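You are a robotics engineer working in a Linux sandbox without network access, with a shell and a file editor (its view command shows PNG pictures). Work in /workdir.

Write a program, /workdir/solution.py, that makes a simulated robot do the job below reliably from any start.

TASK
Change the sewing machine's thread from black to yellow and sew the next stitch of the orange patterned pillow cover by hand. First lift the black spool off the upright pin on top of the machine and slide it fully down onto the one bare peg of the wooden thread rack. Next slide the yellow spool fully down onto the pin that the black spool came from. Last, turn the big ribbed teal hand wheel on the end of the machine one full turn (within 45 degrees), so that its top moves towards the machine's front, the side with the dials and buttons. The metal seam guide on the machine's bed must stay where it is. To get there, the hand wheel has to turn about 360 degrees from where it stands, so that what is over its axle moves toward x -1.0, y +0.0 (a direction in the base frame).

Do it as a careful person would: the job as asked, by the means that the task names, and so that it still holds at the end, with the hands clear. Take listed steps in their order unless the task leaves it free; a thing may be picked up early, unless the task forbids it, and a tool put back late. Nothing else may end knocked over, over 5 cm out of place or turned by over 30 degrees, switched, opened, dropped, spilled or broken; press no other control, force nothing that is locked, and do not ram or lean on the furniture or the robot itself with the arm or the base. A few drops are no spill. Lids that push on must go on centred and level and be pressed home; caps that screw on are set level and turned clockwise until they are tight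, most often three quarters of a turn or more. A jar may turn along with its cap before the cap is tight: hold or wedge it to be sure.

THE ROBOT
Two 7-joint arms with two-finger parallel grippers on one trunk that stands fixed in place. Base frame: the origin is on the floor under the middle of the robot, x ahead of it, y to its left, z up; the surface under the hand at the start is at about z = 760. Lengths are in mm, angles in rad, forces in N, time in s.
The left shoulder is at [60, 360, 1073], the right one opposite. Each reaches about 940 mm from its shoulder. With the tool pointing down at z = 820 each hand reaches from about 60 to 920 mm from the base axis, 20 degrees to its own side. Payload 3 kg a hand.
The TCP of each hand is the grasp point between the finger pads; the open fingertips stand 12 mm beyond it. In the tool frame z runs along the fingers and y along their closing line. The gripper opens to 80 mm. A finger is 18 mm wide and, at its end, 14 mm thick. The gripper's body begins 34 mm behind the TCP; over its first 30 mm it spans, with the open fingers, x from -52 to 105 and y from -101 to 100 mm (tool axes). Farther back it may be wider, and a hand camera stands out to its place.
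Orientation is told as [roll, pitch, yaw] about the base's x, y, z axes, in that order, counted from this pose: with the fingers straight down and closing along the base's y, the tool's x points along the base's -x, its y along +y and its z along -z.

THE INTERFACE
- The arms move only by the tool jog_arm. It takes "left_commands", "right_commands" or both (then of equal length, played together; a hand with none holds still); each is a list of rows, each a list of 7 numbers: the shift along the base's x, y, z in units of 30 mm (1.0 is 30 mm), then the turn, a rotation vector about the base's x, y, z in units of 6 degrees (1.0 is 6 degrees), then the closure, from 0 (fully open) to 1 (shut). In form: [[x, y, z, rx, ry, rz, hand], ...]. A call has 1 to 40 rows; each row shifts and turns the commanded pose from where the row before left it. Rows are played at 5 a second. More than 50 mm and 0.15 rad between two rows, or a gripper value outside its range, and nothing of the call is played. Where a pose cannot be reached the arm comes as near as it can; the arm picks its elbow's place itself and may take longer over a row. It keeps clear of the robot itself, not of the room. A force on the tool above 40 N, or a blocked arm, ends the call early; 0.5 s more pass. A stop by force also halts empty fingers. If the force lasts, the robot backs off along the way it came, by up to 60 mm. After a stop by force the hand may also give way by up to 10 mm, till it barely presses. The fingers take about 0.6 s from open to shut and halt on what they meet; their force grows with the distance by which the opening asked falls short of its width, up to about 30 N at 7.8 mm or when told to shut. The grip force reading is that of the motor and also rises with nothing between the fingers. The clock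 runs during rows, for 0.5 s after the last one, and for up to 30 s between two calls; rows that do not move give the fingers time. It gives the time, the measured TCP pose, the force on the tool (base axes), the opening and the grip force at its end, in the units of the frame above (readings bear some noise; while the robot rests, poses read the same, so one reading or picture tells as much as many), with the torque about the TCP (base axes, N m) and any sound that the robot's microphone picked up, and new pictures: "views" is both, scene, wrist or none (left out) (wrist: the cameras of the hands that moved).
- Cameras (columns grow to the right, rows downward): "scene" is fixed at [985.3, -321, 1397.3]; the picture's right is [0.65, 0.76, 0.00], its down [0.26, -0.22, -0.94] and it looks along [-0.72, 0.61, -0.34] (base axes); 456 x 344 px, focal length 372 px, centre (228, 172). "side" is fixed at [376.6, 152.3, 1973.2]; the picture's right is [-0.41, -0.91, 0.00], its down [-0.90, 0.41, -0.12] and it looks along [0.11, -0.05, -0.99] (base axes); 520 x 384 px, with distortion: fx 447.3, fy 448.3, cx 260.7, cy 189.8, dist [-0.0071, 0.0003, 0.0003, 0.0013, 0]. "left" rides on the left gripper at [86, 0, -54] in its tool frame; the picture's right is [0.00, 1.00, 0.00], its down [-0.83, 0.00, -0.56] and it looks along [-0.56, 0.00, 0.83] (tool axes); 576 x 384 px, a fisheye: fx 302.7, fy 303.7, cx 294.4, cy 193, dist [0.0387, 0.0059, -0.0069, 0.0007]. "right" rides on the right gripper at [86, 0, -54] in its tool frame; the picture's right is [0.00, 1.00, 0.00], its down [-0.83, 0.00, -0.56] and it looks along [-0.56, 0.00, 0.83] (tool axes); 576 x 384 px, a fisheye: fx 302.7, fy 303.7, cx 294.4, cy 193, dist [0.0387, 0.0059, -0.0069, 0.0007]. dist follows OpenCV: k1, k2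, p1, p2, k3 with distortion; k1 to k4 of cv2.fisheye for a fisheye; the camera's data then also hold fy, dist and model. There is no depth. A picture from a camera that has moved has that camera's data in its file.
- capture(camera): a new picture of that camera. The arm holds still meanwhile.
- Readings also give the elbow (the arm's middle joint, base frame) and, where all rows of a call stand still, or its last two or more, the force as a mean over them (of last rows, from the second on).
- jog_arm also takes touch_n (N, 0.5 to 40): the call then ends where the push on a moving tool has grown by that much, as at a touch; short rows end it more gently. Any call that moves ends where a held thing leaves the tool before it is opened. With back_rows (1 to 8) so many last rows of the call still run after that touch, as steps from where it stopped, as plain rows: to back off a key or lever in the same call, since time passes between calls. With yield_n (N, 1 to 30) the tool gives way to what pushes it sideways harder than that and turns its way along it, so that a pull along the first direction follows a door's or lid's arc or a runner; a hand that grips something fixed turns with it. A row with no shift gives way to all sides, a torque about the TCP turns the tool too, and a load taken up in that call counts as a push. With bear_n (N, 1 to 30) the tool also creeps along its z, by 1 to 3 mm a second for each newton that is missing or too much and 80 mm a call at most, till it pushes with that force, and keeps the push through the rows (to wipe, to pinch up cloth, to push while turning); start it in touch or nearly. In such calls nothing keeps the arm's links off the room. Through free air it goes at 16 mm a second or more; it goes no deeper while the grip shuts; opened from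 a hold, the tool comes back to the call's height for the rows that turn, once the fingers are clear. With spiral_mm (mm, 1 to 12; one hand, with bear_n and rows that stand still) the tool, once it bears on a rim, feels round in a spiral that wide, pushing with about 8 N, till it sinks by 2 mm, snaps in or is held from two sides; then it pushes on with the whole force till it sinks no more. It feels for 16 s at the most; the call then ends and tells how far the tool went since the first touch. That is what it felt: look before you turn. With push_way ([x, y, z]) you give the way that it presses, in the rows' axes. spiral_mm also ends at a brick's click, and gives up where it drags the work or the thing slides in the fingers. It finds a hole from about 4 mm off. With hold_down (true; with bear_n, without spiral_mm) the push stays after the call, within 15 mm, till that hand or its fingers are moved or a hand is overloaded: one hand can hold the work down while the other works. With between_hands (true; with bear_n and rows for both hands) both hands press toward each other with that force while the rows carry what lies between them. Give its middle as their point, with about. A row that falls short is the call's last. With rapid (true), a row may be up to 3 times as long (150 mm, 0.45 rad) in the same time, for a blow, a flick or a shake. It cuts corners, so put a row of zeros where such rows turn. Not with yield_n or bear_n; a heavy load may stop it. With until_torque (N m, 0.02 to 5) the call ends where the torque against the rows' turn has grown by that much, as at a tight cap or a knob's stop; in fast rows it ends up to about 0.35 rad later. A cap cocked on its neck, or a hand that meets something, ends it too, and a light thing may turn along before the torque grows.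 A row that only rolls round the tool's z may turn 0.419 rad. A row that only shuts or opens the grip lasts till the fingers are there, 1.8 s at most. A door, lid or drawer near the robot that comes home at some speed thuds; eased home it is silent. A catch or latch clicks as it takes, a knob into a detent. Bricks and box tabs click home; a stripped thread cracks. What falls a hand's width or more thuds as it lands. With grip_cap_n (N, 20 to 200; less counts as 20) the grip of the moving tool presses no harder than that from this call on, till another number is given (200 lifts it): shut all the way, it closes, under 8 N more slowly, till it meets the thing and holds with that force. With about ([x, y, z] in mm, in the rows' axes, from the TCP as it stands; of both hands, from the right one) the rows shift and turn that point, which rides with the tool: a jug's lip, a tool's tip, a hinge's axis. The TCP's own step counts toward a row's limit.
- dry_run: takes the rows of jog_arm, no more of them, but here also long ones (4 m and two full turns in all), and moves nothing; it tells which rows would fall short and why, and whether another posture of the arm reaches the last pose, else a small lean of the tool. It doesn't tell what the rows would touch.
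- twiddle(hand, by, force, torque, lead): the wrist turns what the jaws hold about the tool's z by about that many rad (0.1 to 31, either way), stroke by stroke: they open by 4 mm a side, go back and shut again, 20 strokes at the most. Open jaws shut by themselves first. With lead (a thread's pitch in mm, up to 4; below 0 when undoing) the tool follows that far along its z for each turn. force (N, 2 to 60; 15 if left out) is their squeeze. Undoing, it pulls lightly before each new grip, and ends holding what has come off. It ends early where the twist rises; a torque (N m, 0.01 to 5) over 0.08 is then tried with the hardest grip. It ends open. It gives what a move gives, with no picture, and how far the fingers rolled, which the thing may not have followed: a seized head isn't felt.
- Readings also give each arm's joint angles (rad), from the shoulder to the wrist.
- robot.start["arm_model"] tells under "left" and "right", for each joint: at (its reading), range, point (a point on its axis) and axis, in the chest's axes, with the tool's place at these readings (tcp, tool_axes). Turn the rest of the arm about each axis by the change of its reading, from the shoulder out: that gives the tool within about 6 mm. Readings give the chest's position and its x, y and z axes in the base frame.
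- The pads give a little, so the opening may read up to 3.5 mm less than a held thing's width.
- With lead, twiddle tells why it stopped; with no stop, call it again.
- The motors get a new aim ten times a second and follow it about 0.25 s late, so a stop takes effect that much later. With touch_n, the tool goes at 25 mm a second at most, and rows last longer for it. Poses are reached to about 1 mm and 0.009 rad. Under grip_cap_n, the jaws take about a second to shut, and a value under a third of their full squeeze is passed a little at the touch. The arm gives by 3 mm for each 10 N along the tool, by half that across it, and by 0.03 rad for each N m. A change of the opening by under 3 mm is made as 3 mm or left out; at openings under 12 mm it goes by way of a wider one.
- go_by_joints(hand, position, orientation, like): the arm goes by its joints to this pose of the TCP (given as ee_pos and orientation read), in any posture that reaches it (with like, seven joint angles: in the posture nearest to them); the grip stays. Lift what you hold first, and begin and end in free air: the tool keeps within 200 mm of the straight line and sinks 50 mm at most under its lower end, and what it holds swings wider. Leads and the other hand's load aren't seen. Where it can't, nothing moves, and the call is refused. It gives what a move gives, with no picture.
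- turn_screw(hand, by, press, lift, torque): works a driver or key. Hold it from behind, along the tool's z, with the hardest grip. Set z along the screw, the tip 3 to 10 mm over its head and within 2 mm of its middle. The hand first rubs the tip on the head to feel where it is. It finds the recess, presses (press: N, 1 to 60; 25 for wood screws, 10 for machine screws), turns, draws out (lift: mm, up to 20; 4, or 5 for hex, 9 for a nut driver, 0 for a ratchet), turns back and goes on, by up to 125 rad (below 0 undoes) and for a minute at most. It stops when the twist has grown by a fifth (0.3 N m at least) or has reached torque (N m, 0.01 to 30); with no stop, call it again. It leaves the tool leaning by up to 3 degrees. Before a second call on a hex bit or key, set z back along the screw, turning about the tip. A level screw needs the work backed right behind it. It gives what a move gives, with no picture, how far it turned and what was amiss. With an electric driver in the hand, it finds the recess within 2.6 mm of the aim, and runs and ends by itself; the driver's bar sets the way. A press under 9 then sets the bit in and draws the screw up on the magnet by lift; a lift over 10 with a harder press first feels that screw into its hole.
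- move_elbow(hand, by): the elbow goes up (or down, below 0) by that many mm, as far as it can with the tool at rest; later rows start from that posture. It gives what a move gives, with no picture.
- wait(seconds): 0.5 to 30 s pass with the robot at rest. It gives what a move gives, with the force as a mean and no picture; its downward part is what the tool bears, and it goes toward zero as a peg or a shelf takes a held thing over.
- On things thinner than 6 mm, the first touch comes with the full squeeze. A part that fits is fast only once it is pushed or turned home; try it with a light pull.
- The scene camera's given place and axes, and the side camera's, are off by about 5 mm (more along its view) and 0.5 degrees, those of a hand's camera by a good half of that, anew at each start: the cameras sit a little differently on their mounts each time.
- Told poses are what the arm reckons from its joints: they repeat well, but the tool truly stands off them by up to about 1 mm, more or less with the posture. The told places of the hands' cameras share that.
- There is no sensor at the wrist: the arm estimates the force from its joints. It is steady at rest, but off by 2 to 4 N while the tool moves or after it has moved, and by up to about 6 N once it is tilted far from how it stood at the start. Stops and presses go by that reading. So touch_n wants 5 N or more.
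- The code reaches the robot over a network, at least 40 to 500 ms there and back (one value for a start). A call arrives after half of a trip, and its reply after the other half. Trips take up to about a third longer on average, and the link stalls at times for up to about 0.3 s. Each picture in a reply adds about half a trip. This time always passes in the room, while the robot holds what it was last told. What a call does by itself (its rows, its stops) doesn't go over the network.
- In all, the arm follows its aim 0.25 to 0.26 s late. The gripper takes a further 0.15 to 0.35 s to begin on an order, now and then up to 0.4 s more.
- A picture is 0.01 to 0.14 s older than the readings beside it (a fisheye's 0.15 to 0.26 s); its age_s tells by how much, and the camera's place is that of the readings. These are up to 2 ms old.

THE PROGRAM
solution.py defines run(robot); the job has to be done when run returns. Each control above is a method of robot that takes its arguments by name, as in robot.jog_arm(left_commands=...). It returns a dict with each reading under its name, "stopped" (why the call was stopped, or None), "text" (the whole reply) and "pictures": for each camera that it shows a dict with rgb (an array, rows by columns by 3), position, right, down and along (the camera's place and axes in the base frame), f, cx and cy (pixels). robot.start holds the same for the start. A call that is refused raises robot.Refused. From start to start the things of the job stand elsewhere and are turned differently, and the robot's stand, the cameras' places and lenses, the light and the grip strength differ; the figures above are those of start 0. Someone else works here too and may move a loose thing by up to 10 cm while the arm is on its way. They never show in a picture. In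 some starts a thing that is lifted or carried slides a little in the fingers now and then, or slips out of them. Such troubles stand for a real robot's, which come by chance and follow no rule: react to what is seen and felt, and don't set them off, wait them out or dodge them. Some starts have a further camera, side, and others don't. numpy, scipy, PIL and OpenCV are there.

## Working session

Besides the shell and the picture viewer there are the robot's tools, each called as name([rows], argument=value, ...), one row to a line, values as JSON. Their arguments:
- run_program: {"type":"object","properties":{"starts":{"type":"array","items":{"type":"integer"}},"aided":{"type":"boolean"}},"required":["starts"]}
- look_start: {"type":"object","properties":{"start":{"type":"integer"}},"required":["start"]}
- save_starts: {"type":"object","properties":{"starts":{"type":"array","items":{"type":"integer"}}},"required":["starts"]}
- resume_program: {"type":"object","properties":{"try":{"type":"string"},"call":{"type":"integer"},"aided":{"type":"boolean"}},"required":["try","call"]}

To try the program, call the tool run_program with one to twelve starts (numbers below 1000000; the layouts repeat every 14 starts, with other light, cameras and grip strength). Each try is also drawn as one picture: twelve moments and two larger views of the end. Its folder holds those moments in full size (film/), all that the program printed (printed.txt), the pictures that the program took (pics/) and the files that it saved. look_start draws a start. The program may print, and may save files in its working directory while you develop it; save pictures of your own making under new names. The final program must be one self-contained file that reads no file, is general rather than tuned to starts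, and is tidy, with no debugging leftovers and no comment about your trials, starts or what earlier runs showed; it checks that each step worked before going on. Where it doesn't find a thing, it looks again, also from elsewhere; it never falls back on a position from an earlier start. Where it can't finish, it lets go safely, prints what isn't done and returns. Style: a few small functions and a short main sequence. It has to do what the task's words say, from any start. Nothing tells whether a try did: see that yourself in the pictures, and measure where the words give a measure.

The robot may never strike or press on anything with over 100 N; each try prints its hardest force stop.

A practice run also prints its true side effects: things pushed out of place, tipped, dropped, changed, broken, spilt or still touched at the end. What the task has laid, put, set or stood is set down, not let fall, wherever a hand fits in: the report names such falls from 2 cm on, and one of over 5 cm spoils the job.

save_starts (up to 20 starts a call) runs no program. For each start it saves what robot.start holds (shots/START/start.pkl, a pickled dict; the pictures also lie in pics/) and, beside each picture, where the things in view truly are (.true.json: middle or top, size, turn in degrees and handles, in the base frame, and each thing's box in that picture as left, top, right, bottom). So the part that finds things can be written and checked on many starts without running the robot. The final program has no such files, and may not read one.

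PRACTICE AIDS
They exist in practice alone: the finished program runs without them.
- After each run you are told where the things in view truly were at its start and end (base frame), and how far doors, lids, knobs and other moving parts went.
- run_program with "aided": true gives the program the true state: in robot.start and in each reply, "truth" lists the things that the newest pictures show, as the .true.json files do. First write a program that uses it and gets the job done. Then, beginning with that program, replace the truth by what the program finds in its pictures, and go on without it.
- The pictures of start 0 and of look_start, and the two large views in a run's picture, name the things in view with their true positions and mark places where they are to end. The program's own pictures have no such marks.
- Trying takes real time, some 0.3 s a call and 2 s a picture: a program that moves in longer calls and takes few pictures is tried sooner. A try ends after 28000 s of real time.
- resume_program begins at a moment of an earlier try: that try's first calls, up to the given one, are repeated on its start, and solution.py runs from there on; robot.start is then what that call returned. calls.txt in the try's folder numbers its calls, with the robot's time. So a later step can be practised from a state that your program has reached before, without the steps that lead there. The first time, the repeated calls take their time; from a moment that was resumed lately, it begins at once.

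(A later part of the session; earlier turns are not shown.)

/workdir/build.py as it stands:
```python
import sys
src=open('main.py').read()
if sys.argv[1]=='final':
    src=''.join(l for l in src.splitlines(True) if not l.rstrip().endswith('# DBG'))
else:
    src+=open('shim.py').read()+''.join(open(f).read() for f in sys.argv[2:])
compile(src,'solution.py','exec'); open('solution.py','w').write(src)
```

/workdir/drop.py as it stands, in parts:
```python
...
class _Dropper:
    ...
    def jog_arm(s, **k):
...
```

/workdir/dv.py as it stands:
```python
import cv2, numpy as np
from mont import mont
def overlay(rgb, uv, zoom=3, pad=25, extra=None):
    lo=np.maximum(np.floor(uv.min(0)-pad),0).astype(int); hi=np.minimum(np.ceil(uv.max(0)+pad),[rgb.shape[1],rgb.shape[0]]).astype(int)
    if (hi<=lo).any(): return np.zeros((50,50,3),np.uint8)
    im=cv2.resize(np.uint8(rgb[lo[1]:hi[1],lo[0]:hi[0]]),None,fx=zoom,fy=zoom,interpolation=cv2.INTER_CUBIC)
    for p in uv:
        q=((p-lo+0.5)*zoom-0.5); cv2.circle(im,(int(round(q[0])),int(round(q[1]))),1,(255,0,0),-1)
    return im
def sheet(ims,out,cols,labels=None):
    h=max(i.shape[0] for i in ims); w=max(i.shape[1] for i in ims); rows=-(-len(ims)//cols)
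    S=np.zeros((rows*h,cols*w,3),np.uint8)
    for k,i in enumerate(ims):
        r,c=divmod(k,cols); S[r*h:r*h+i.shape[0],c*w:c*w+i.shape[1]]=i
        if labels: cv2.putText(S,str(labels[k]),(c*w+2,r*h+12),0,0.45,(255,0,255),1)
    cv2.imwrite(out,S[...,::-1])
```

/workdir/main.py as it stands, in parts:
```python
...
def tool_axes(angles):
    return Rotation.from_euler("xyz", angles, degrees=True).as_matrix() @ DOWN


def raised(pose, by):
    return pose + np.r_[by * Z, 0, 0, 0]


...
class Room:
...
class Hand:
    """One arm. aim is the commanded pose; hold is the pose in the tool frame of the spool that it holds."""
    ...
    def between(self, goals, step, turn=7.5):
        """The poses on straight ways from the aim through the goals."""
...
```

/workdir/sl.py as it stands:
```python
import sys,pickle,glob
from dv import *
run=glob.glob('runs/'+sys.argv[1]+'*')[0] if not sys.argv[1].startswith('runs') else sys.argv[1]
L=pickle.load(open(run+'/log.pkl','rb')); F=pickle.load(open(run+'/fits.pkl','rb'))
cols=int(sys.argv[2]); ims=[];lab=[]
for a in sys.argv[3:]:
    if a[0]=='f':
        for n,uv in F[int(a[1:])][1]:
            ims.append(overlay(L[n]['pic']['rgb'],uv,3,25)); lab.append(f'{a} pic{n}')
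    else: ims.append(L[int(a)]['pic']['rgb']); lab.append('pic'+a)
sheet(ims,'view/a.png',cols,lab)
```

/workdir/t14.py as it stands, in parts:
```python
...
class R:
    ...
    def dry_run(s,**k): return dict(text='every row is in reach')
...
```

View /workdir/view/a.png

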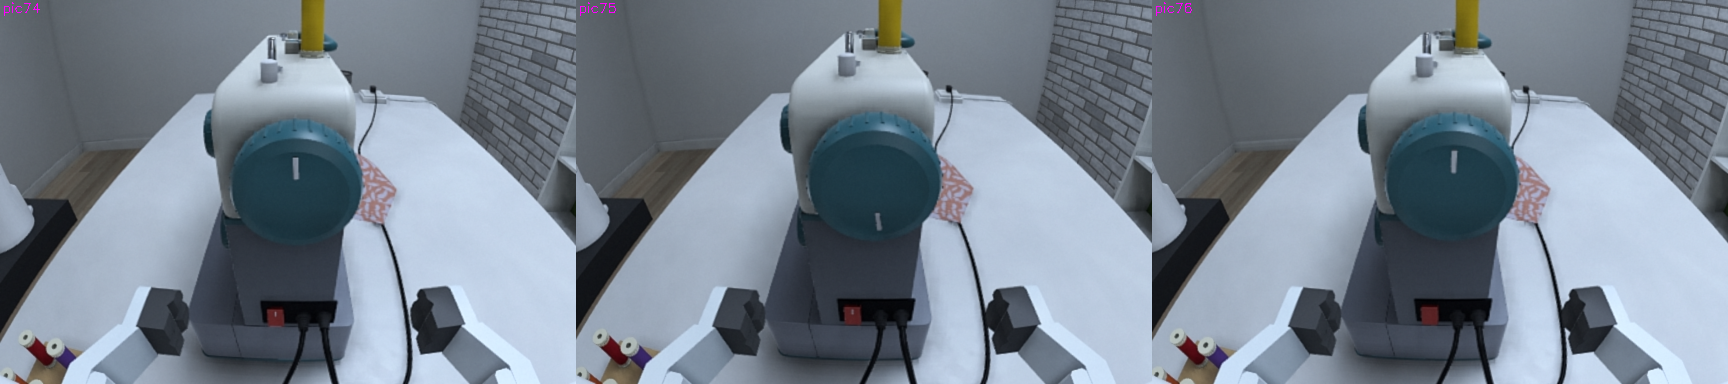

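```bash
cd /workdir; echo == 17; grep -v "fit_spool.* 0\.[0-6][0-9] " runs/012_start17/out.txt | sed -n '44,200p' | cut -c1-220
```

```text
== 17
l 74.6 [ 722.1  322.6 1163.2    0.     0.     0.2] [-0.2 -0.3  0.3] F [ 0.5 -1.4 -0.2] q [-0.3  1.5  0.2] w 44.2  
l 77.3 [ 722.1  322.6 1118.2    0.     0.     0.2] [-0.2  0.4 -0. ] F [ 0.  -0.1 -0.2] q [-0.3  1.4  0.3] w 44.2  
l 79.5 [ 722.3  322.2 1093.2    0.     0.     0.2] [-0.6  0.3 -0.6] F [-0.3 -0.2 -0.1] q [-0.3  1.3  0.3] w 44.2  
l 81.4 [ 722.3  322.2 1093.2    0.     0.     0.2] [-0.7  0.2 -0.5] F [-0.4 -0.3 -0.1] q [-0.3  1.3  0.3] w 21.4  
l 82.8 [ 722.3  322.2 1099.2    0.     0.     0.2] [-0.5  0.4 -0.2] F [-0.3 -0.7 -0.9] q [-0.3  1.3  0.3] w 21.4  
l 85.7 [ 722.3  322.2 1164.2    0.     0.     0.2] [-0.8 -0.2 -0.1] F [ 0.7 -1.5 -0.1] q [-0.3  1.5  0.2] w 21.4 pic13 
    HOLD [ -0.54  -0.13   9.83  -0.01   0.01 -28.  ] 0.96
l 87.6 [ 722.3  322.2 1164.2    0.     0.     0.2] [-0.8 -0.1 -0.1] F [ 0.8 -1.5 -0.3] q [-0.3  1.5  0.2] w 21.4 pic14 
l 92.9 [405.   50.4 942.6   0.    0.    0.3] [ 79.   68.6 261.4] F [ 0.9 -1.3  0. ] q [0.3 1.4 0.3] w 0.0  INDUCED DROP
    TROUBLE the spool is not in the fingers
l 94.2 [ 484.   119.  1204.     0.     0.     0.3] [ 0.1  0.1 -0.1] F [ 1.  -1.  -0.2] q [0.3 1.4 0.3] w 44.5  
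l 96.4 [ 484.   119.  1264.     0.     0.     0.3] [ 0.1  0.1 -0.3] F [ 0.6 -0.4  0.3] q [0.3 1.6 0.3] w 44.5  
l 98.8 [ 330.  150. 1240.    0.   10.    0.] [-0.2  0.4  0. ] F [ 0.6 -1.2  0.3] q [0.4 1.8 0.2] w 44.5  
l 100.6 [ 330.  150. 1240.    0.   10.    0.] [ 0.7 -0.5  0. ] F [ 0.3 -1.3  0.3] q [0.4 1.8 0.2] w 44.5 pic15 
    guesses [(0.89, [503, 271, 771, 27, 7, 0]), (0.62, [644, 541, 851, 27, 7, 0]), (0.51, [647, 430, 851, 14, 24, 0]), (0.51, [500, 271, 789, 0, 0, 28])]
l 105.4 [496.4 270.6 853.9   0.    0.    0.2] [ 0.5  0.2 -0. ] F [ 0.7 -1.8 -0.7] q [-0.4  0.5  0.5] w 44.5  
l 106.5 [496.4 270.6 853.9   0.    0.    0.2] [-0.1 -0.6 -0.1] F [ 0.7 -1.7 -0.7] q [-0.4  0.5  0.5] w 44.5  
l 108.3 [496.5 235.6 853.9   0.    0.    0.2] [-0.  -0.6 -0.2] F [ 2.4 -1.3 -1. ] q [-0.4  0.5  0.6] w 44.5 pic16 
l 110.3 [496.2 305.6 853.9   0.    0.    0.2] [-0.1 -0.7 -0.3] F [-0.1 -1.8  0. ] q [-0.4  0.5  0.4] w 44.5 pic17 
l 112.2 [496.4 270.6 853.9   0.    0.    0.2] [-0.5 -0.4 -0.2] F [ 0.6 -0.8 -0.4] q [-0.4  0.5  0.5] w 44.5 pic18 
    see_rack None
    guesses [(0.98, [503, 271, 771, 27, 7, 0]), (0.65, [497, 271, 789, 0, 0, 28])]
    fit_spool [503.81 271.13 770.56  27.62   4.56  -0.17] 0.97 0.97 fit#3
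l 121.8 [ 488.   268.5  848.     0.     0.  -158.6] [-0.5 -0.5 -0.6] F [ 0.2  0.2 -1.1] q [-1.   0.7 -1.9] w 44.5  
l 123.0 [ 488.   268.5  848.     0.     0.  -158.6] [-0.5 -0.5 -0.7] F [ 0.2  0.2 -1. ] q [-1.   0.7 -1.9] w 44.5  
    GRASP [ 488.03  268.52  777.97    0.      0.   -158.62   48.6    21.99] [3.99]
l 124.7 [ 488.   268.5  848.     0.     0.  -158.6] [ 0.4  0.1 -0.6] F [ 0.7 -0.1 -1. ] q [-1.   0.7 -1.9] w 48.3  
l 127.4 [ 488.   268.5  803.     0.     0.  -158.6] [-0.2 -0.  -0.5] F [ 0.5 -1.4  0.6] q [-1.1  0.6 -1.8] w 48.3  
l 129.6 [ 488.3  268.5  778.     0.     0.  -158.6] [-0.1 -0.  -0.6] F [ 0.4 -0.3 -0.6] q [-1.2  0.6 -1.7] w 48.3  
l 131.3 [ 488.3  268.5  778.     0.     0.  -158.6] [ 0.   0.3 -0.3] F [ 0.1 -0.7 -0.1] q [-1.2  0.6 -1.7] w 19.2  
l 132.7 [ 488.3  268.5  784.     0.     0.  -158.6] [-0.6 -0.   0.1] F [ 0.2 -0.3 -0.8] q [-1.2  0.6 -1.7] w 19.2  
l 135.6 [ 488.3  268.5  854.     0.     0.  -158.6] [-0.7 -0.1 -0.7] F [-0.1 -0.9 -1.4] q [-1.   0.7 -1.9] w 19.2 pic19 
l 139.9 [ 396.4  300.4  822.7    0.     0.  -134.8] [-0.9 -0.2 -0.4] F [ 1.1 -1.1 -0.8] q [-1.   0.4 -1.5] w 19.2  
l 141.6 [ 396.4  300.4  822.7    0.     0.  -134.8] [ 0.2  0.6 -0.1] F [ 0.5 -1.  -0.8] q [-1.   0.4 -1.5] w 19.2 pic20 
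    fit_spool [407.95 311.93 815.49 -19.41 -20.18  -0.12] 0.84 0.73 fit#4
    fit_spool [406.93 310.88 816.95 -19.35 -20.07   2.63] 0.72 0.87 fit#6
    fit_spool [407.95 311.93 815.49 -19.41 -20.18  -0.12] 0.84 0.73 fit#7
    fit_spool [407.94 311.93 815.49 -19.41 -20.18  -0.11] 0.84 0.73 fit#8
    fit_spool [407.94 311.93 815.49 -19.41 -20.18  -0.12] 0.85 0.73 fit#9
    fit_spool [407.94 311.92 815.48 -19.41 -20.18  -0.11] 0.84 0.73 fit#10
    fit_spool [407.93 311.92 815.48 -19.41 -20.18  -0.11] 0.84 0.73 fit#11
    HOLD [ 15.72   0.35   7.19 -28.     0.45  -0.02] 0.84
l 145.7 [ 396.4  300.4  786.2    0.     0.  -134.8] [1.  0.5 0.1] F [ 0.8 -0.6 -0.6] q [-1.2  0.4 -1.3] w 19.2  
l 147.6 [ 396.4  300.4  777.2    0.     0.  -134.8] [0.4 0.4 0.9] F [ 0.4 -0.9 -0.2] q [-1.3  0.4 -1.2] w 19.2  
l 149.3 [ 396.4  300.4  777.2    0.     0.  -134.8] [0.4 0.5 0.3] F [ 0.1 -1.5 -0.2] q [-1.3  0.4 -1.2] w 43.2  
l 151.5 [ 396.4  300.4  847.2    0.     0.  -134.8] [0.8 0.7 0.8] F [ 0.7 -0.2 -0.1] q [-0.9  0.5 -1.6] w 43.2  
l 156.7 [401.7 311.7 853.9   0.    0.    0.2] [0.9 0.2 0.9] F [ 0.6  0.1 -0.6] q [-0.4  0.4  0.4] w 43.2  
l 157.8 [401.7 311.7 853.9   0.    0.    0.2] [-0.5 -1.  -0. ] F [ 0.9 -0.2 -0.7] q [-0.4  0.4  0.4] w 43.2  
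l 159.6 [401.9 276.7 853.9   0.    0.    0.2] [-0.4 -0.5 -0. ] F [ 0.3 -0.4 -0.1] q [-0.3  0.4  0.5] w 43.2 pic21 
l 161.6 [401.6 346.7 853.9   0.    0.    0.2] [-0.7 -0.2  0.3] F [ 0.2 -0.8 -0.7] q [-0.5  0.4  0.4] w 43.2 pic22 
l 163.5 [401.7 311.7 853.9   0.    0.    0.2] [-0.8 -0.1 -0.1] F [ 0.2 -1.2  0.3] q [-0.4  0.4  0.4] w 43.2 pic23 
    see_rack None
    guesses [(0.98, [408, 309, 771, 20, 20, 0]), (0.6, [408, 318, 789, 0, 0, 28])]
    fit_spool [407.12 311.17 770.47  19.63  19.96  -0.43] 0.99 0.93 fit#19
l 171.0 [394.2 298.1 847.5   0.  -20.   45.5] [0.3 0.  0.1] F [-0.5  0.1 -0.1] q [-1.2  0.3  2.1] w 43.2  
l 172.1 [394.2 298.1 847.5   0.  -20.   45.5] [-0.5 -0.2  0.2] F [-0.4  0.2 -0.2] q [-1.2  0.3  2.1] w 43.2  
    GRASP [394.22 298.06 777.55   0.   -20.    45.47  43.8    5.55] [2.62]
l 173.5 [394.2 298.1 847.5   0.  -20.   45.5] [-0.6 -0.2  0.2] F [-0.5 -0.1 -0.2] q [-1.2  0.3  2.1] w 43.2  
l 174.4 [394.2 298.1 802.5   0.  -20.   45.5] [-0.4 -0.3 43.3] F [-0.4 -0.1  0.8] q [-1.2  0.3  2.1] w 43.2  
    TROUBLE the left arm did not get to its goal
l 175.8 [394.2 298.1 802.5   0.  -20.   45.5] [-0.3 -0.4 43.2] F [-0.4  0.1  0.6] q [-1.2  0.3  2.1] w 43.2  
l 177.1 [394.2 298.1 802.5   0.  -20.   45.5] [-0.3 -0.4 43.2] F [-0.5 -0.1  0.6] q [-1.2  0.3  2.1] w 43.2  
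l 178.4 [394.2 298.1 802.5   0.  -20.   45.5] [-0.3 -0.4 43.2] F [-0.6 -0.1  0.6] q [-1.2  0.3  2.1] w 43.2  
l 184.4 [ 300.  600. 1250.    0.    0.    0.] [ 0.2  0.3 42.5] F [ 0.8 -1.8 -0.2] q [-0.8  2.3  0.3] w 43.2  
r 185.3 [ 300. -600. 1250.    0.    0.    0.] [0.6 0.4 0. ] F [-1.2  0.6 -1. ] q [-0.4  1.7 -0.3] w 80.0  
r 186.5 [ 300. -600. 1250.    0.    0.    0.] [-0.1 -0.2  0.2] F [-1.1  0.6 -1. ] q [-0.4  1.7 -0.3] w 80.0  
    real 1110.93 cpu 20.97
```

```bash
cd /workdir && echo == 21; grep -v "fit_spool.* 0\.[0-6][0-9] " runs/012_start21/out.txt | sed -n '48,200p' | cut -c1-200; awk '$3=="dry_run"' runs/012_start21/calls.txt | tail -12 | tr '\n' ' '; echo; echo == 16; grep -n -E "GRASP|TROUBLE|INDUCED|DROP|force|stopp|ENTRY|SEAT" runs/012_start16/out.txt | cut -c1-220
```

```text
== 21
l 83.3 [ 672.1  220.6 1162.3    0.     0.    -0.3] [-0.3  0.2 -0.1] F [-0.1 -2.3 -1.7] q [-0.3  1.4  0.4] w 21.5 pic13 
    HOLD [ -0.12  -0.2    9.04   0.06  -0.02 -28.  ] 0.96
l 85.1 [ 672.1  220.6 1162.3    0.     0.    -0.3] [-0.3  0.2 -0.1] F [ 0.  -2.3 -1.5] q [-0.3  1.4  0.4] w 21.5 pic14 
l 91.1 [352.7 -50.9 941.4   0.    0.   -0.5] [ 53.2  45.6 260.7] F [ 0.4 -1.9 -1.3] q [0.4 1.5 0.5] w 0.0  INDUCED DROP
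    TROUBLE the spool is not in the fingers
l 92.4 [ 405.9   -5.3 1202.1    0.     0.    -0.4] [0.  0.  0.1] F [ 0.2 -1.8 -1.5] q [0.4 1.5 0.5] w 43.8  
l 94.5 [ 405.9   -5.3 1262.1    0.     0.    -0.4] [-0.1  0.4  0.6] F [-1.1 -1.6 -0.8] q [0.3 1.6 0.5] w 43.8  
l 97.1 [ 330. -140. 1240.    0.   10.    0.] [0.2 0.4 0.2] F [ 0.9 -1.5 -0.3] q [0.4 1.7 0.8] w 43.8  
l 98.8 [ 330. -140. 1240.    0.   10.    0.] [-0.2  0.2  0.1] F [ 0.5 -1.2 -0.8] q [0.4 1.7 0.8] w 43.8 pic15 
    guesses [(0.71, [551, -39, 770, -24, 14, 0]), (0.68, [554, -42, 787, 0, 0, 28])]
l 103.6 [546.2 -43.8 852.7   0.    0.   44.7] [-0.3 -0.1 -0.2] F [ 1.2 -2.  -0.1] q [1.  1.  0.9] w 43.8  
l 104.7 [546.2 -43.8 852.7   0.    0.   44.7] [-0.5 -0.3 -0.2] F [ 1.2 -2.1 -0.1] q [1.  1.  0.9] w 43.8  
l 106.4 [570.9 -68.6 852.7   0.    0.   44.7] [-0.3 -0.2 -0.3] F [-0.7 -1.8 -0.4] q [0.9 1.  1. ] w 43.8 pic16 
l 108.5 [521.6 -18.9 852.7   0.    0.   44.7] [-0.7 -0.1 -0. ] F [ 1.3 -2.5 -1.9] q [0.9 0.9 0.9] w 43.8 pic17 
l 110.3 [546.2 -43.8 852.7   0.    0.   44.7] [-0.4  0.5 -0.2] F [-0.4 -0.9 -1.8] q [0.9 1.  0.9] w 43.8 pic18 
    see_rack None
    guesses [(0.91, [548, -36, 770, -24, 14, 0]), (0.54, [536, -36, 787, 0, 0, 28]), (0.5, [587, 9, 770, 24, 14, 0])]
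    fit_spool [549.05 -34.86 771.07 -25.77   9.96   4.56] 0.89 0.96 fit#3
l 123.7 [ 564.5  -41.7 1072.7    0.   -18.3 -180.6] [ 1.5  1.  -0.4] F [ 0.  -3.2  0.6] q [ 0.5  1.6 -2.7] w 43.8  
l 126.9 [ 566.2  -41.5  847.7    0.   -20.  -201.1] [ 1.4  1.6 -0.3] F [ 0.4 -2.2  0.9] q [ 0.6  1.4 -3.2] w 43.8  
l 128.0 [ 566.2  -41.5  847.7    0.   -20.  -201.1] [ 0.3 -0.4  0.8] F [ 0.4 -1.5  0.2] q [ 0.6  1.4 -3.2] w 43.8  
    GRASP [ 566.21  -41.49  777.65    0.    -20.   -201.13   43.8     6.84] [3.95]
l 129.3 [ 566.2  -41.5  847.7    0.   -20.  -201.1] [ 0.3 -0.4  0.7] F [ 0.3 -1.6  0.2] q [ 0.6  1.4 -3.2] w 43.8  
l 132.1 [ 566.2  -41.5  802.7    0.   -20.  -201.1] [ 0.3 -0.6  0.7] F [-0.1 -2.2  0.1] q [ 0.6  1.3 -3.2] w 43.8  
l 134.2 [ 565.9  -40.9  777.7    0.   -20.  -201.1] [ 0.2 -0.6  0.7] F [ 1.  -1.8 -0.9] q [ 0.6  1.3 -3.2] w 43.8  
l 136.1 [ 565.9  -40.9  777.7    0.   -20.  -201.1] [ 0.2 -0.6  0.9] F [ 1.1 -1.8 -0.9] q [ 0.6  1.3 -3.2] w 19.1  
l 137.4 [ 565.9  -40.9  783.7    0.   -20.  -201.1] [ 0.2 -0.4 -0.1] F [ 1.1 -1.6 -2. ] q [ 0.6  1.3 -3.2] w 19.1  
l 139.4 [ 565.9  -40.9  803.7    0.   -20.  -201.1] [ 0.4 -0.5  0.1] F [ 0.5 -0.1 -0.9] q [ 0.6  1.3 -3.2] w 19.1 pic19 
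    TROUBLE the left arm has no clear way
l 142.4 [ 565.9  -40.9  863.7    0.   -20.  -201.1] [ 0.7 -0.   0.1] F [ 1.3 -2.4 -1.5] q [ 0.6  1.4 -3.2] w 19.1  
l 145.3 [ 565.9  -40.9  923.7    0.   -20.  -201.1] [ 0.4 -0.2  0.4] F [ 0.9 -1.4 -0.1] q [ 0.5  1.5 -3.1] w 19.1  
l 148.3 [ 565.9  -40.9  983.7    0.   -20.  -201.1] [ 0.1 -0.7 -0.1] F [ 1.  -1.3 -0.8] q [ 0.5  1.6 -3.1] w 19.1  
l 151.1 [ 565.9  -40.9 1043.7    0.   -20.  -201.1] [-0.1 -0.4  0.8] F [ 1.1 -1.9 -0.5] q [ 0.5  1.7 -3.1] w 19.1  
l 154.0 [ 565.9  -40.9 1103.7    0.   -20.  -201.1] [-0.3 -0.6  0.3] F [ 0.  -1.8 -1.4] q [ 0.4  1.8 -3.1] w 19.1  
l 156.9 [ 565.9  -40.9 1163.7    0.   -20.  -201.1] [-0.1 -0.5 -0.1] F [ 0.9 -2.2  0.1] q [ 0.5  2.  -3. ] w 19.1  
r 158.5 [ 300. -600. 1250.    0.    0.    0.] [0.2 0.  0.4] F [ 0.8 -0.4  0.6] q [-0.4  1.7 -0.3] w 80.0  
r 159.7 [ 300. -600. 1250.    0.    0.    0.] [0.2 0.  0.4] F [ 0.8 -0.4  0.6] q [-0.4  1.7 -0.3] w 80.0  
    real 873.79 cpu 17.46

== 16
1:    DROP PLAN {'black spool': 363.4859207492963, 'yellow spool': 267.28657968543894}
44:    GRASP [ 673.1   222.31 1091.72    0.      0.      0.45   44.     -7.33] [11.6]
54:l 96.6 [354.7 -50.  941.8   0.    0.    0.2] [ 53.   44.7 261. ] F [0.7 0.5 0.6] q [0.4 1.5 0.5] w 0.0  INDUCED DROP
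55:    TROUBLE the spool is not in the fingers
71:    GRASP [528.19   5.07 777.21   0.     0.     5.45  48.6   19.71] [5.4]
110:    GRASP [ 371.97  209.5   776.79    0.    -20.   -179.71   43.8     6.66] [0.49]
116:l 189.5 [ 372.5  210.4  837.8    0.   -20.  -179.7] [-0.3 -1.2 -0.1] F [0.2 1.5 1.4] q [ 0.1  0.7 -2.9] w 0.0 pic24 stopped in row 9 (left hand): the held thing left the tool; the comman
117:    TROUBLE the spool is not in the fingers
133:    GRASP [ 394.72  272.98  776.79    0.    -20.   -185.27   43.8     6.71] [2.62]
173:    GRASP [394.54 260.12 798.28   0.     0.     0.45  44.    -7.33] [11.6]
219:    ENTRY [0. 0. 0.] [-0.72  0.54  1.88]
231:    SEAT [-0.74  0.18  1.02]
252:    GRASP [482.19 174.26 797.89   0.     0.     0.45  44.    -7.33] [11.6]
262:l 385.4 [ 673.9  221.8 1170.2    0.3   -0.3    0.5] [-191.3  -47.9  -33.2] F [0.9 1.3 0. ] q [ 0.8  1.6 -0.2] w 0.0  INDUCED DROP
263:    TROUBLE the spool is not in the fingers
279:    GRASP [472.34 124.79 777.77   0.     0.   -17.88  48.6   20.32] [5.96]
318:    GRASP [ 443.22  198.59  776.79    0.    -20.   -223.76   43.8     7.03] [1.3]
353:l 504.2 [ 423.1  255.1  803.8    0.3   70.8 -134.5] [ 0.4 -0.   5.4] F [1.5 0.7 4.5] q [-1.4  0.9 -0.1] w 19.1  stopped in row 6 (left hand): the force on the tool changed by as much
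366:    GRASP [430.22 261.35 798.21   0.     0.     0.45  44.    -7.33] [11.6]
435:    ENTRY [0. 0. 0.] [0.17 0.19 1.83]
475:    SEAT [ 0.69 -0.39  0.88]
```

```bash
cd /workdir && grep -H -E "INDUCED|left the tool" runs/010_start*/out.txt runs/012_start*/out.txt | sed 's/out.txt:l//; s/F \[.*w / w /' | cut -c1-150; echo; grep -v "fit_spool.* 0\.[0-6][0-9] " runs/012_start16/out.txt | sed -n '88,104p' | cut -c1-200; awk '$2>170 && $2<176' runs/012_start17/calls.txt; python sl.py runs/012_start17 3 15 18 23
```

```text
runs/010_start10/ 86.4 [353.8  -0.8 941.7   0.    0.    0. ] [ -0.7   0.1 228.5]  w 0.0  INDUCED DROP
runs/010_start12/ 167.5 [ 670.8  271.4 1171.     0.1    0.     0.1] [-196.9   26.6  -95.6]  w 0.0  INDUCED DROP
runs/010_start3/ 82.1 [403.9  48.8 941.9   0.    0.    0.8] [124.  105.9 172.3]  w 0.0  INDUCED DROP
runs/010_start6/ 104.3 [403.1  -0.  941.7   0.    0.   -0.2] [ -0.3   0.2 229.5]  w 0.0  INDUCED DROP
runs/010_start6/ 266.8 [ 722.2  306.8 1171.4    0.1    0.2    0. ] [-0.5 -0.3  0.5]  w 0.0  INDUCED DROP
runs/012_start14/ 103.6 [303.6  48.7 942.3   0.    0.    0.4] [ 79.8  68.3 261.3]  w 0.0  INDUCED DROP
runs/012_start15/ 88.7 [404.4  -0.4 942.4   0.    0.    0.4] [158.8 135.9 221.9]  w 0.0  INDUCED DROP
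runs/012_start15/ 314.8 [ 721.   271.8 1174.     0.5    0.2    0.4] [-191.3  -72.6 -192.7]  w 0.0  INDUCED DROP
runs/012_start16/ 96.6 [354.7 -50.  941.8   0.    0.    0.2] [ 53.   44.7 261. ]  w 0.0  INDUCED DROP
runs/012_start16/ 189.5 [ 372.5  210.4  837.8    0.   -20.  -179.7] [-0.3 -1.2 -0.1]  w 9 (left hand): the held thing left the tool; the comman
runs/012_start16/ 385.4 [ 673.9  221.8 1170.2    0.3   -0.3    0.5] [-191.3  -47.9  -33.2]  w 0.0  INDUCED DROP
runs/012_start17/ 92.9 [405.   50.4 942.6   0.    0.    0.3] [ 79.   68.6 261.4]  w 0.0  INDUCED DROP
runs/012_start18/ 192.7 [ 672.6  271.8 1172.2    0.2    0.     0.6] [-189.7   35.7 -224.5]  w 0.0  INDUCED DROP
runs/012_start19/ 100.7 [304.1   0.2 942.    0.    0.    0.3] [265.8 227.  260.5]  w 0.0  INDUCED DROP
runs/012_start20/ 158.0 [ 722.5  272.7 1179.6    0.1    0.1   -0. ] [-155.2   82.5 -128.4]  w 0.0  INDUCED DROP
runs/012_start21/ 91.1 [352.7 -50.9 941.4   0.    0.   -0.5] [ 53.2  45.6 260.7]  w 0.0  INDUCED DROP

l 163.1 [346.4 244.6 854.    0.    0.    0.5] [-0.4 -0.5  0.6] F [ 0.4 -0.4  0.1] q [ 0.8  0.5 -0.2] w 43.0 pic22 
l 165.3 [346.7 209.6 854.    0.    0.    0.5] [-0.7 -0.1  0.2] F [0.1 2.1 2.1] q [ 0.8  0.4 -0. ] w 43.0 pic23 
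    see_rack None
    guesses [(0.98, [356, 210, 770, 28, 0, 0]), (0.71, [347, 210, 788, 0, 0, 28])]
l 176.0 [ 372.   209.5  846.8    0.   -20.  -179.7] [-1.4  0.8 -0.8] F [-0.5  0.9  0. ] q [ 0.2  0.8 -2.9] w 43.0  
l 177.2 [ 372.   209.5  846.8    0.   -20.  -179.7] [-0.2 -0.5 -0.6] F [ 0.   1.9 -0.1] q [ 0.2  0.8 -2.9] w 43.0  
    GRASP [ 371.97  209.5   776.79    0.    -20.   -179.71   43.8     6.66] [0.49]
l 178.7 [ 372.   209.5  846.8    0.   -20.  -179.7] [ 0.  -0.6  0.3] F [0.1 1.1 0.2] q [ 0.2  0.8 -2.9] w 43.0  
l 181.5 [ 372.   209.5  801.8    0.   -20.  -179.7] [-0.6 -0.9  0.3] F [-0.9  1.6  2.3] q [ 0.   0.6 -2.8] w 43.0  
l 183.8 [ 372.5  210.4  776.8    0.   -20.  -179.7] [-0.1 -1.  -0.2] F [1.4 0.5 1.9] q [-0.1  0.5 -2.7] w 43.0  
l 185.6 [ 372.5  210.4  776.8    0.   -20.  -179.7] [-0.1 -1.  -0.1] F [1.1 0.7 1.9] q [-0.1  0.5 -2.7] w 19.1  
l 187.1 [ 372.5  210.4  782.8    0.   -20.  -179.7] [-0.  -0.9  0.2] F [-0.1  0.7 -0.5] q [-0.1  0.6 -2.7] w 19.1  
l 189.5 [ 372.5  210.4  837.8    0.   -20.  -179.7] [-0.3 -1.2 -0.1] F [0.2 1.5 1.4] q [ 0.1  0.7 -2.9] w 0.0 pic24 stopped in row 9 (left hand): the held thing left the tool; the comman
    TROUBLE the spool is not in the fingers
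l 191.1 [ 372.2  209.2  837.7    0.   -20.  -179.7] [-0.1  0.  -0.1] F [0.2 1.5 1.4] q [ 0.1  0.7 -2.9] w 43.7  
l 193.3 [ 372.2  209.2  897.7    0.   -20.  -179.7] [-0.6 -0.3  0.5] F [-0.8  1.4 -1. ] q [ 0.3  0.9 -2.9] w 43.7  
l 200.7 [ 330.  150. 1240.    0.   10.    0.] [ 0.1  0.3 -0.6] F [-0.7  1.7  0. ] q [ 0.6  2.  -0.1] w 43.7  
87 171.0 s jog_arm
88 172.1 s jog_arm
89 173.5 s jog_arm
90 174.4 s jog_arm
91 175.8 s jog_arm
```

View /workdir/view/a.png

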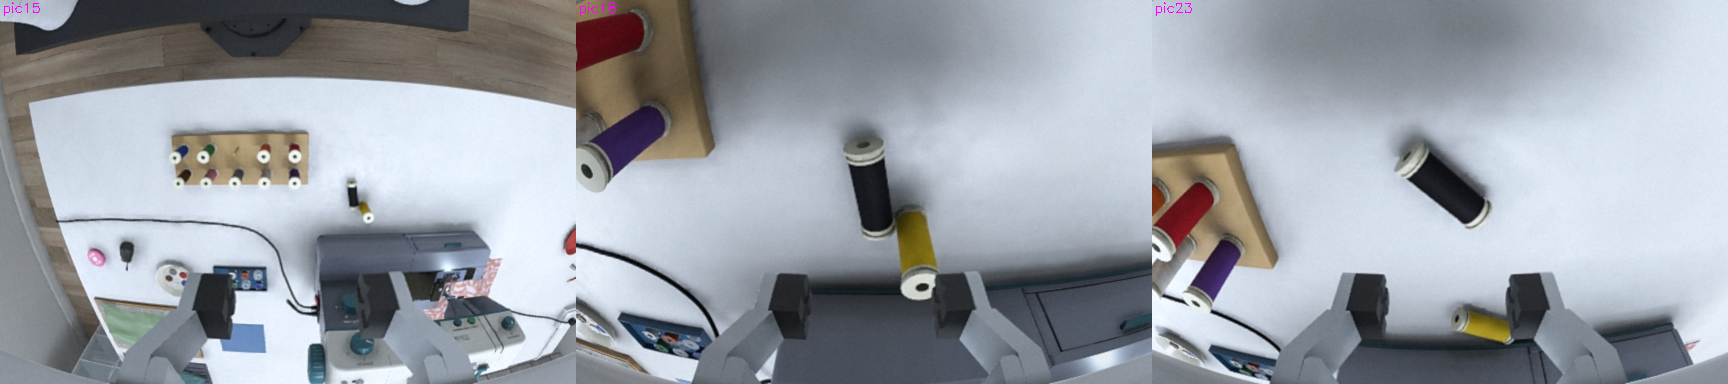

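```bash
cd /workdir
cat > probe.py <<'E'


def run(robot):
    room = Room(); h = Hand(robot, "left", room); h.opening = 43.8
    h.aim = np.array([394.22, 298.06, 847.55, 0, -20, 45.47]); h.aim_axes = tool_axes(h.aim[3:])
    rows = h.rows(h.between([raised(h.aim, -45)], 8))
    print(robot.dry_run(**rows)['text'][:400])
    for k in range(2):
        r = robot.jog_arm(**rows, touch_n=15) if k == 0 else robot.jog_arm(**rows)
        print('STOPPED', r['stopped'], 'POS', r['left_ee_pos'], 'TEXT', r['text'][:700].replace('\n', ' | '))
E
python build.py dev probe.py
```

```text
(no output)
```

resume_program(try="012_start17", call=89)

```text
start 17: the program ran to its end; ended at 176 s after 3 calls; force stops 0; side effects: none; picture: runs/013_start17/film.png
truly, at the start (base frame, mm): thread spool middle [722.0, 322.0, 1082.0], turned -90.0 degrees; middle front peg of the thread rack top [406.0, 50.0, 773.0], turned -90.0 degrees; thread spool middle [530.0, 295.0, 788.0], turned -80.0 degrees; spool pin top [722.0, 322.0, 1054.0], turned -90.0 degrees; hand wheel middle [708.0, 190.0, 1006.0], turned to 0.0 degrees (shut 0.0, open 360.0); magnetic seam guide middle [708.0, 476.0, 846.0], turned -90.0 degrees; carrying handle middle [735.0, 415.0, 1060.0], turned to -0.0 degrees (shut 0.0, open 90.0); winder spindle middle [692.0, 254.0, 1062.0], turned to -0.0 degrees (shut 0.0, open 360.0); thread tension dial middle [651.0, 545.0, 1008.0], turned to 0.0 degrees (shut -80.0, open 80.0); speed slider middle [654.0, 402.0, 982.0], slid to 0.0 (shut 0.0, open 48.0); reverse button middle [658.0, 446.0, 981.0], slid to -0.0 (shut 0.0, open 4.0); sew button middle [658.0, 476.0, 981.0], slid to -0.0 (shut 0.0, open 4.0); stitch pattern dial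 middle [651.0, 260.0, 1008.0], turned to -60.0 degrees (shut -60.0, open 60.0)
truly, at the end (base frame, mm): thread spool middle [407.0, 311.0, 770.0], turned -44.0 degrees; middle front peg of the thread rack top [406.0, 50.0, 773.0], turned -90.0 degrees; thread spool middle [551.0, 346.0, 770.0], turned -29.0 degrees; spool pin top [722.0, 322.0, 1054.0], turned -90.0 degrees; hand wheel middle [708.0, 190.0, 1006.0], turned to 0.3 degrees (shut 0.0, open 360.0); magnetic seam guide middle [708.0, 476.0, 846.0], turned -90.0 degrees; thread spool middle [406.0, 154.0, 802.0], turned -90.0 degrees; thread spool middle [454.0, 154.0, 802.0], turned -90.0 degrees; thread spool middle [406.0, 102.0, 802.0], turned -90.0 degrees; thread spool middle [454.0, 102.0, 802.0], turned -90.0 degrees; thread spool middle [454.0, 50.0, 802.0], turned -90.0 degrees; thread rack middle [430.0, 50.0, 788.0], turned -90.0 degrees; stitch length dial middle [652.0, 260.0, 916.0], turned to -30.0 degrees (shut -90.0, open 90.0); accessory flap middle [601.0, 492.0, 804.0], turned to -0.0 degrees (shut 0.0, open 88.0); thread spool middle [406.0, -2.0, 802.0], turned -90.0 degrees; thread spool middle [454.0, -2.0, 802.0], turned -90.0 degrees
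truly, parts that move: hand wheel turns from 0 (shut) to 360 (open) degrees: 0 at the start, 0 to 0.3 on the way, 0.3 at the end; carrying handle turns from 0 (shut) to 90 (open) degrees: -0 at the start, -0 to -0 on the way, -0 at the end; winder spindle turns from 0 (shut) to 360 (open) degrees: -0 at the start, -0 to -0 on the way, -0 at the end; thread tension dial turns from -80 (shut) to 80 (open) degrees: 0 at the start, 0 to 0 on the way, 0 at the end; speed slider slides from 0 (shut) to 48 (open) mm: 0 at the start, 0 to 0 on the way, 0 at the end; reverse button slides from 0 (shut) to 4 (open) mm: -0 at the start, -0 to -0 on the way, -0 at the end; sew button slides from 0 (shut) to 4 (open) mm: -0 at the start, -0 to -0 on the way, -0 at the end; stitch pattern dial turns from -60 (shut) to 60 (open) degrees: -60 at the start, -60 to -60 on the way, -60 at the end
left hand would fall short: row 1, 3, 4, 6 (row 1: joint 3, 7 at its end (1 is at the shoulder); short by 5.0 mm and 0.0 rad; another posture of the arm reaches the last pose)
STOPPED None POS [394.3, 298.6, 845.3] TEXT clock: 174.7 | left_ee_pos: [394.3, 298.6, 845.3] | left_orientation: [0.008, -0.337, 0.791] | left_force: [0.6, -0.4, 0.2] | left_moment: [0.17, 0.18, 0.11] | left_grip_width: 43.2 | left_finger_force: 0.2 | left_joint angles: [-2.71, 0.065, 2.819, 2.883, -1.213, 0.307, 2.066] | left_elbow: [122.9, 360.1, 1393.0] | left hand out of reach, approached as far as the arm can: row 1 (row 1: joint 3, 7 at its end (1 is at the shoulder); short by 5.0 mm and 0.0 rad) | right_ee_pos: [300.6, -599.4, 1250.1] | right_orientation: [0.0, 0.0, 0.0] | right_force: [-1.3, 0.0, -0.2] | right_moment: [-0.06, 0.06, 0.08] | right_grip_width: 80.0 | right_finger_force: 0.0 | right_joint angles: [0.171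, -0.88, -0.571, 2.206, -0.435, 1.714, -0.
STOPPED None POS [395.1, 298.1, 839.8] TEXT clock: 175.8 | left_ee_pos: [395.1, 298.1, 839.8] | left_orientation: [0.018, -0.328, 0.787] | left_force: [0.0, -0.3, 0.7] | left_moment: [0.15, 0.11, 0.12] | left_grip_width: 43.2 | left_finger_force: 0.0 | left_joint angles: [-2.705, 0.04, 2.815, 2.875, -1.208, 0.298, 2.065] | left_elbow: [130.9, 356.1, 1392.0] | left hand out of reach, approached as far as the arm can: row 2 (row 2: joint 3, 7 at its end (1 is at the shoulder); short by 10.0 mm and 0.017 rad) | right_ee_pos: [300.7, -599.3, 1250.1] | right_orientation: [0.0, 0.0, 0.0] | right_force: [-1.1, -1.1, 0.0] | right_moment: [0.11, 0.05, 0.07] | right_grip_width: 80.0 | right_finger_force: 0.0 | right_joint angles: [0.171, -0.88, -0.571, 2.206, -0.435, 1.714, -
```

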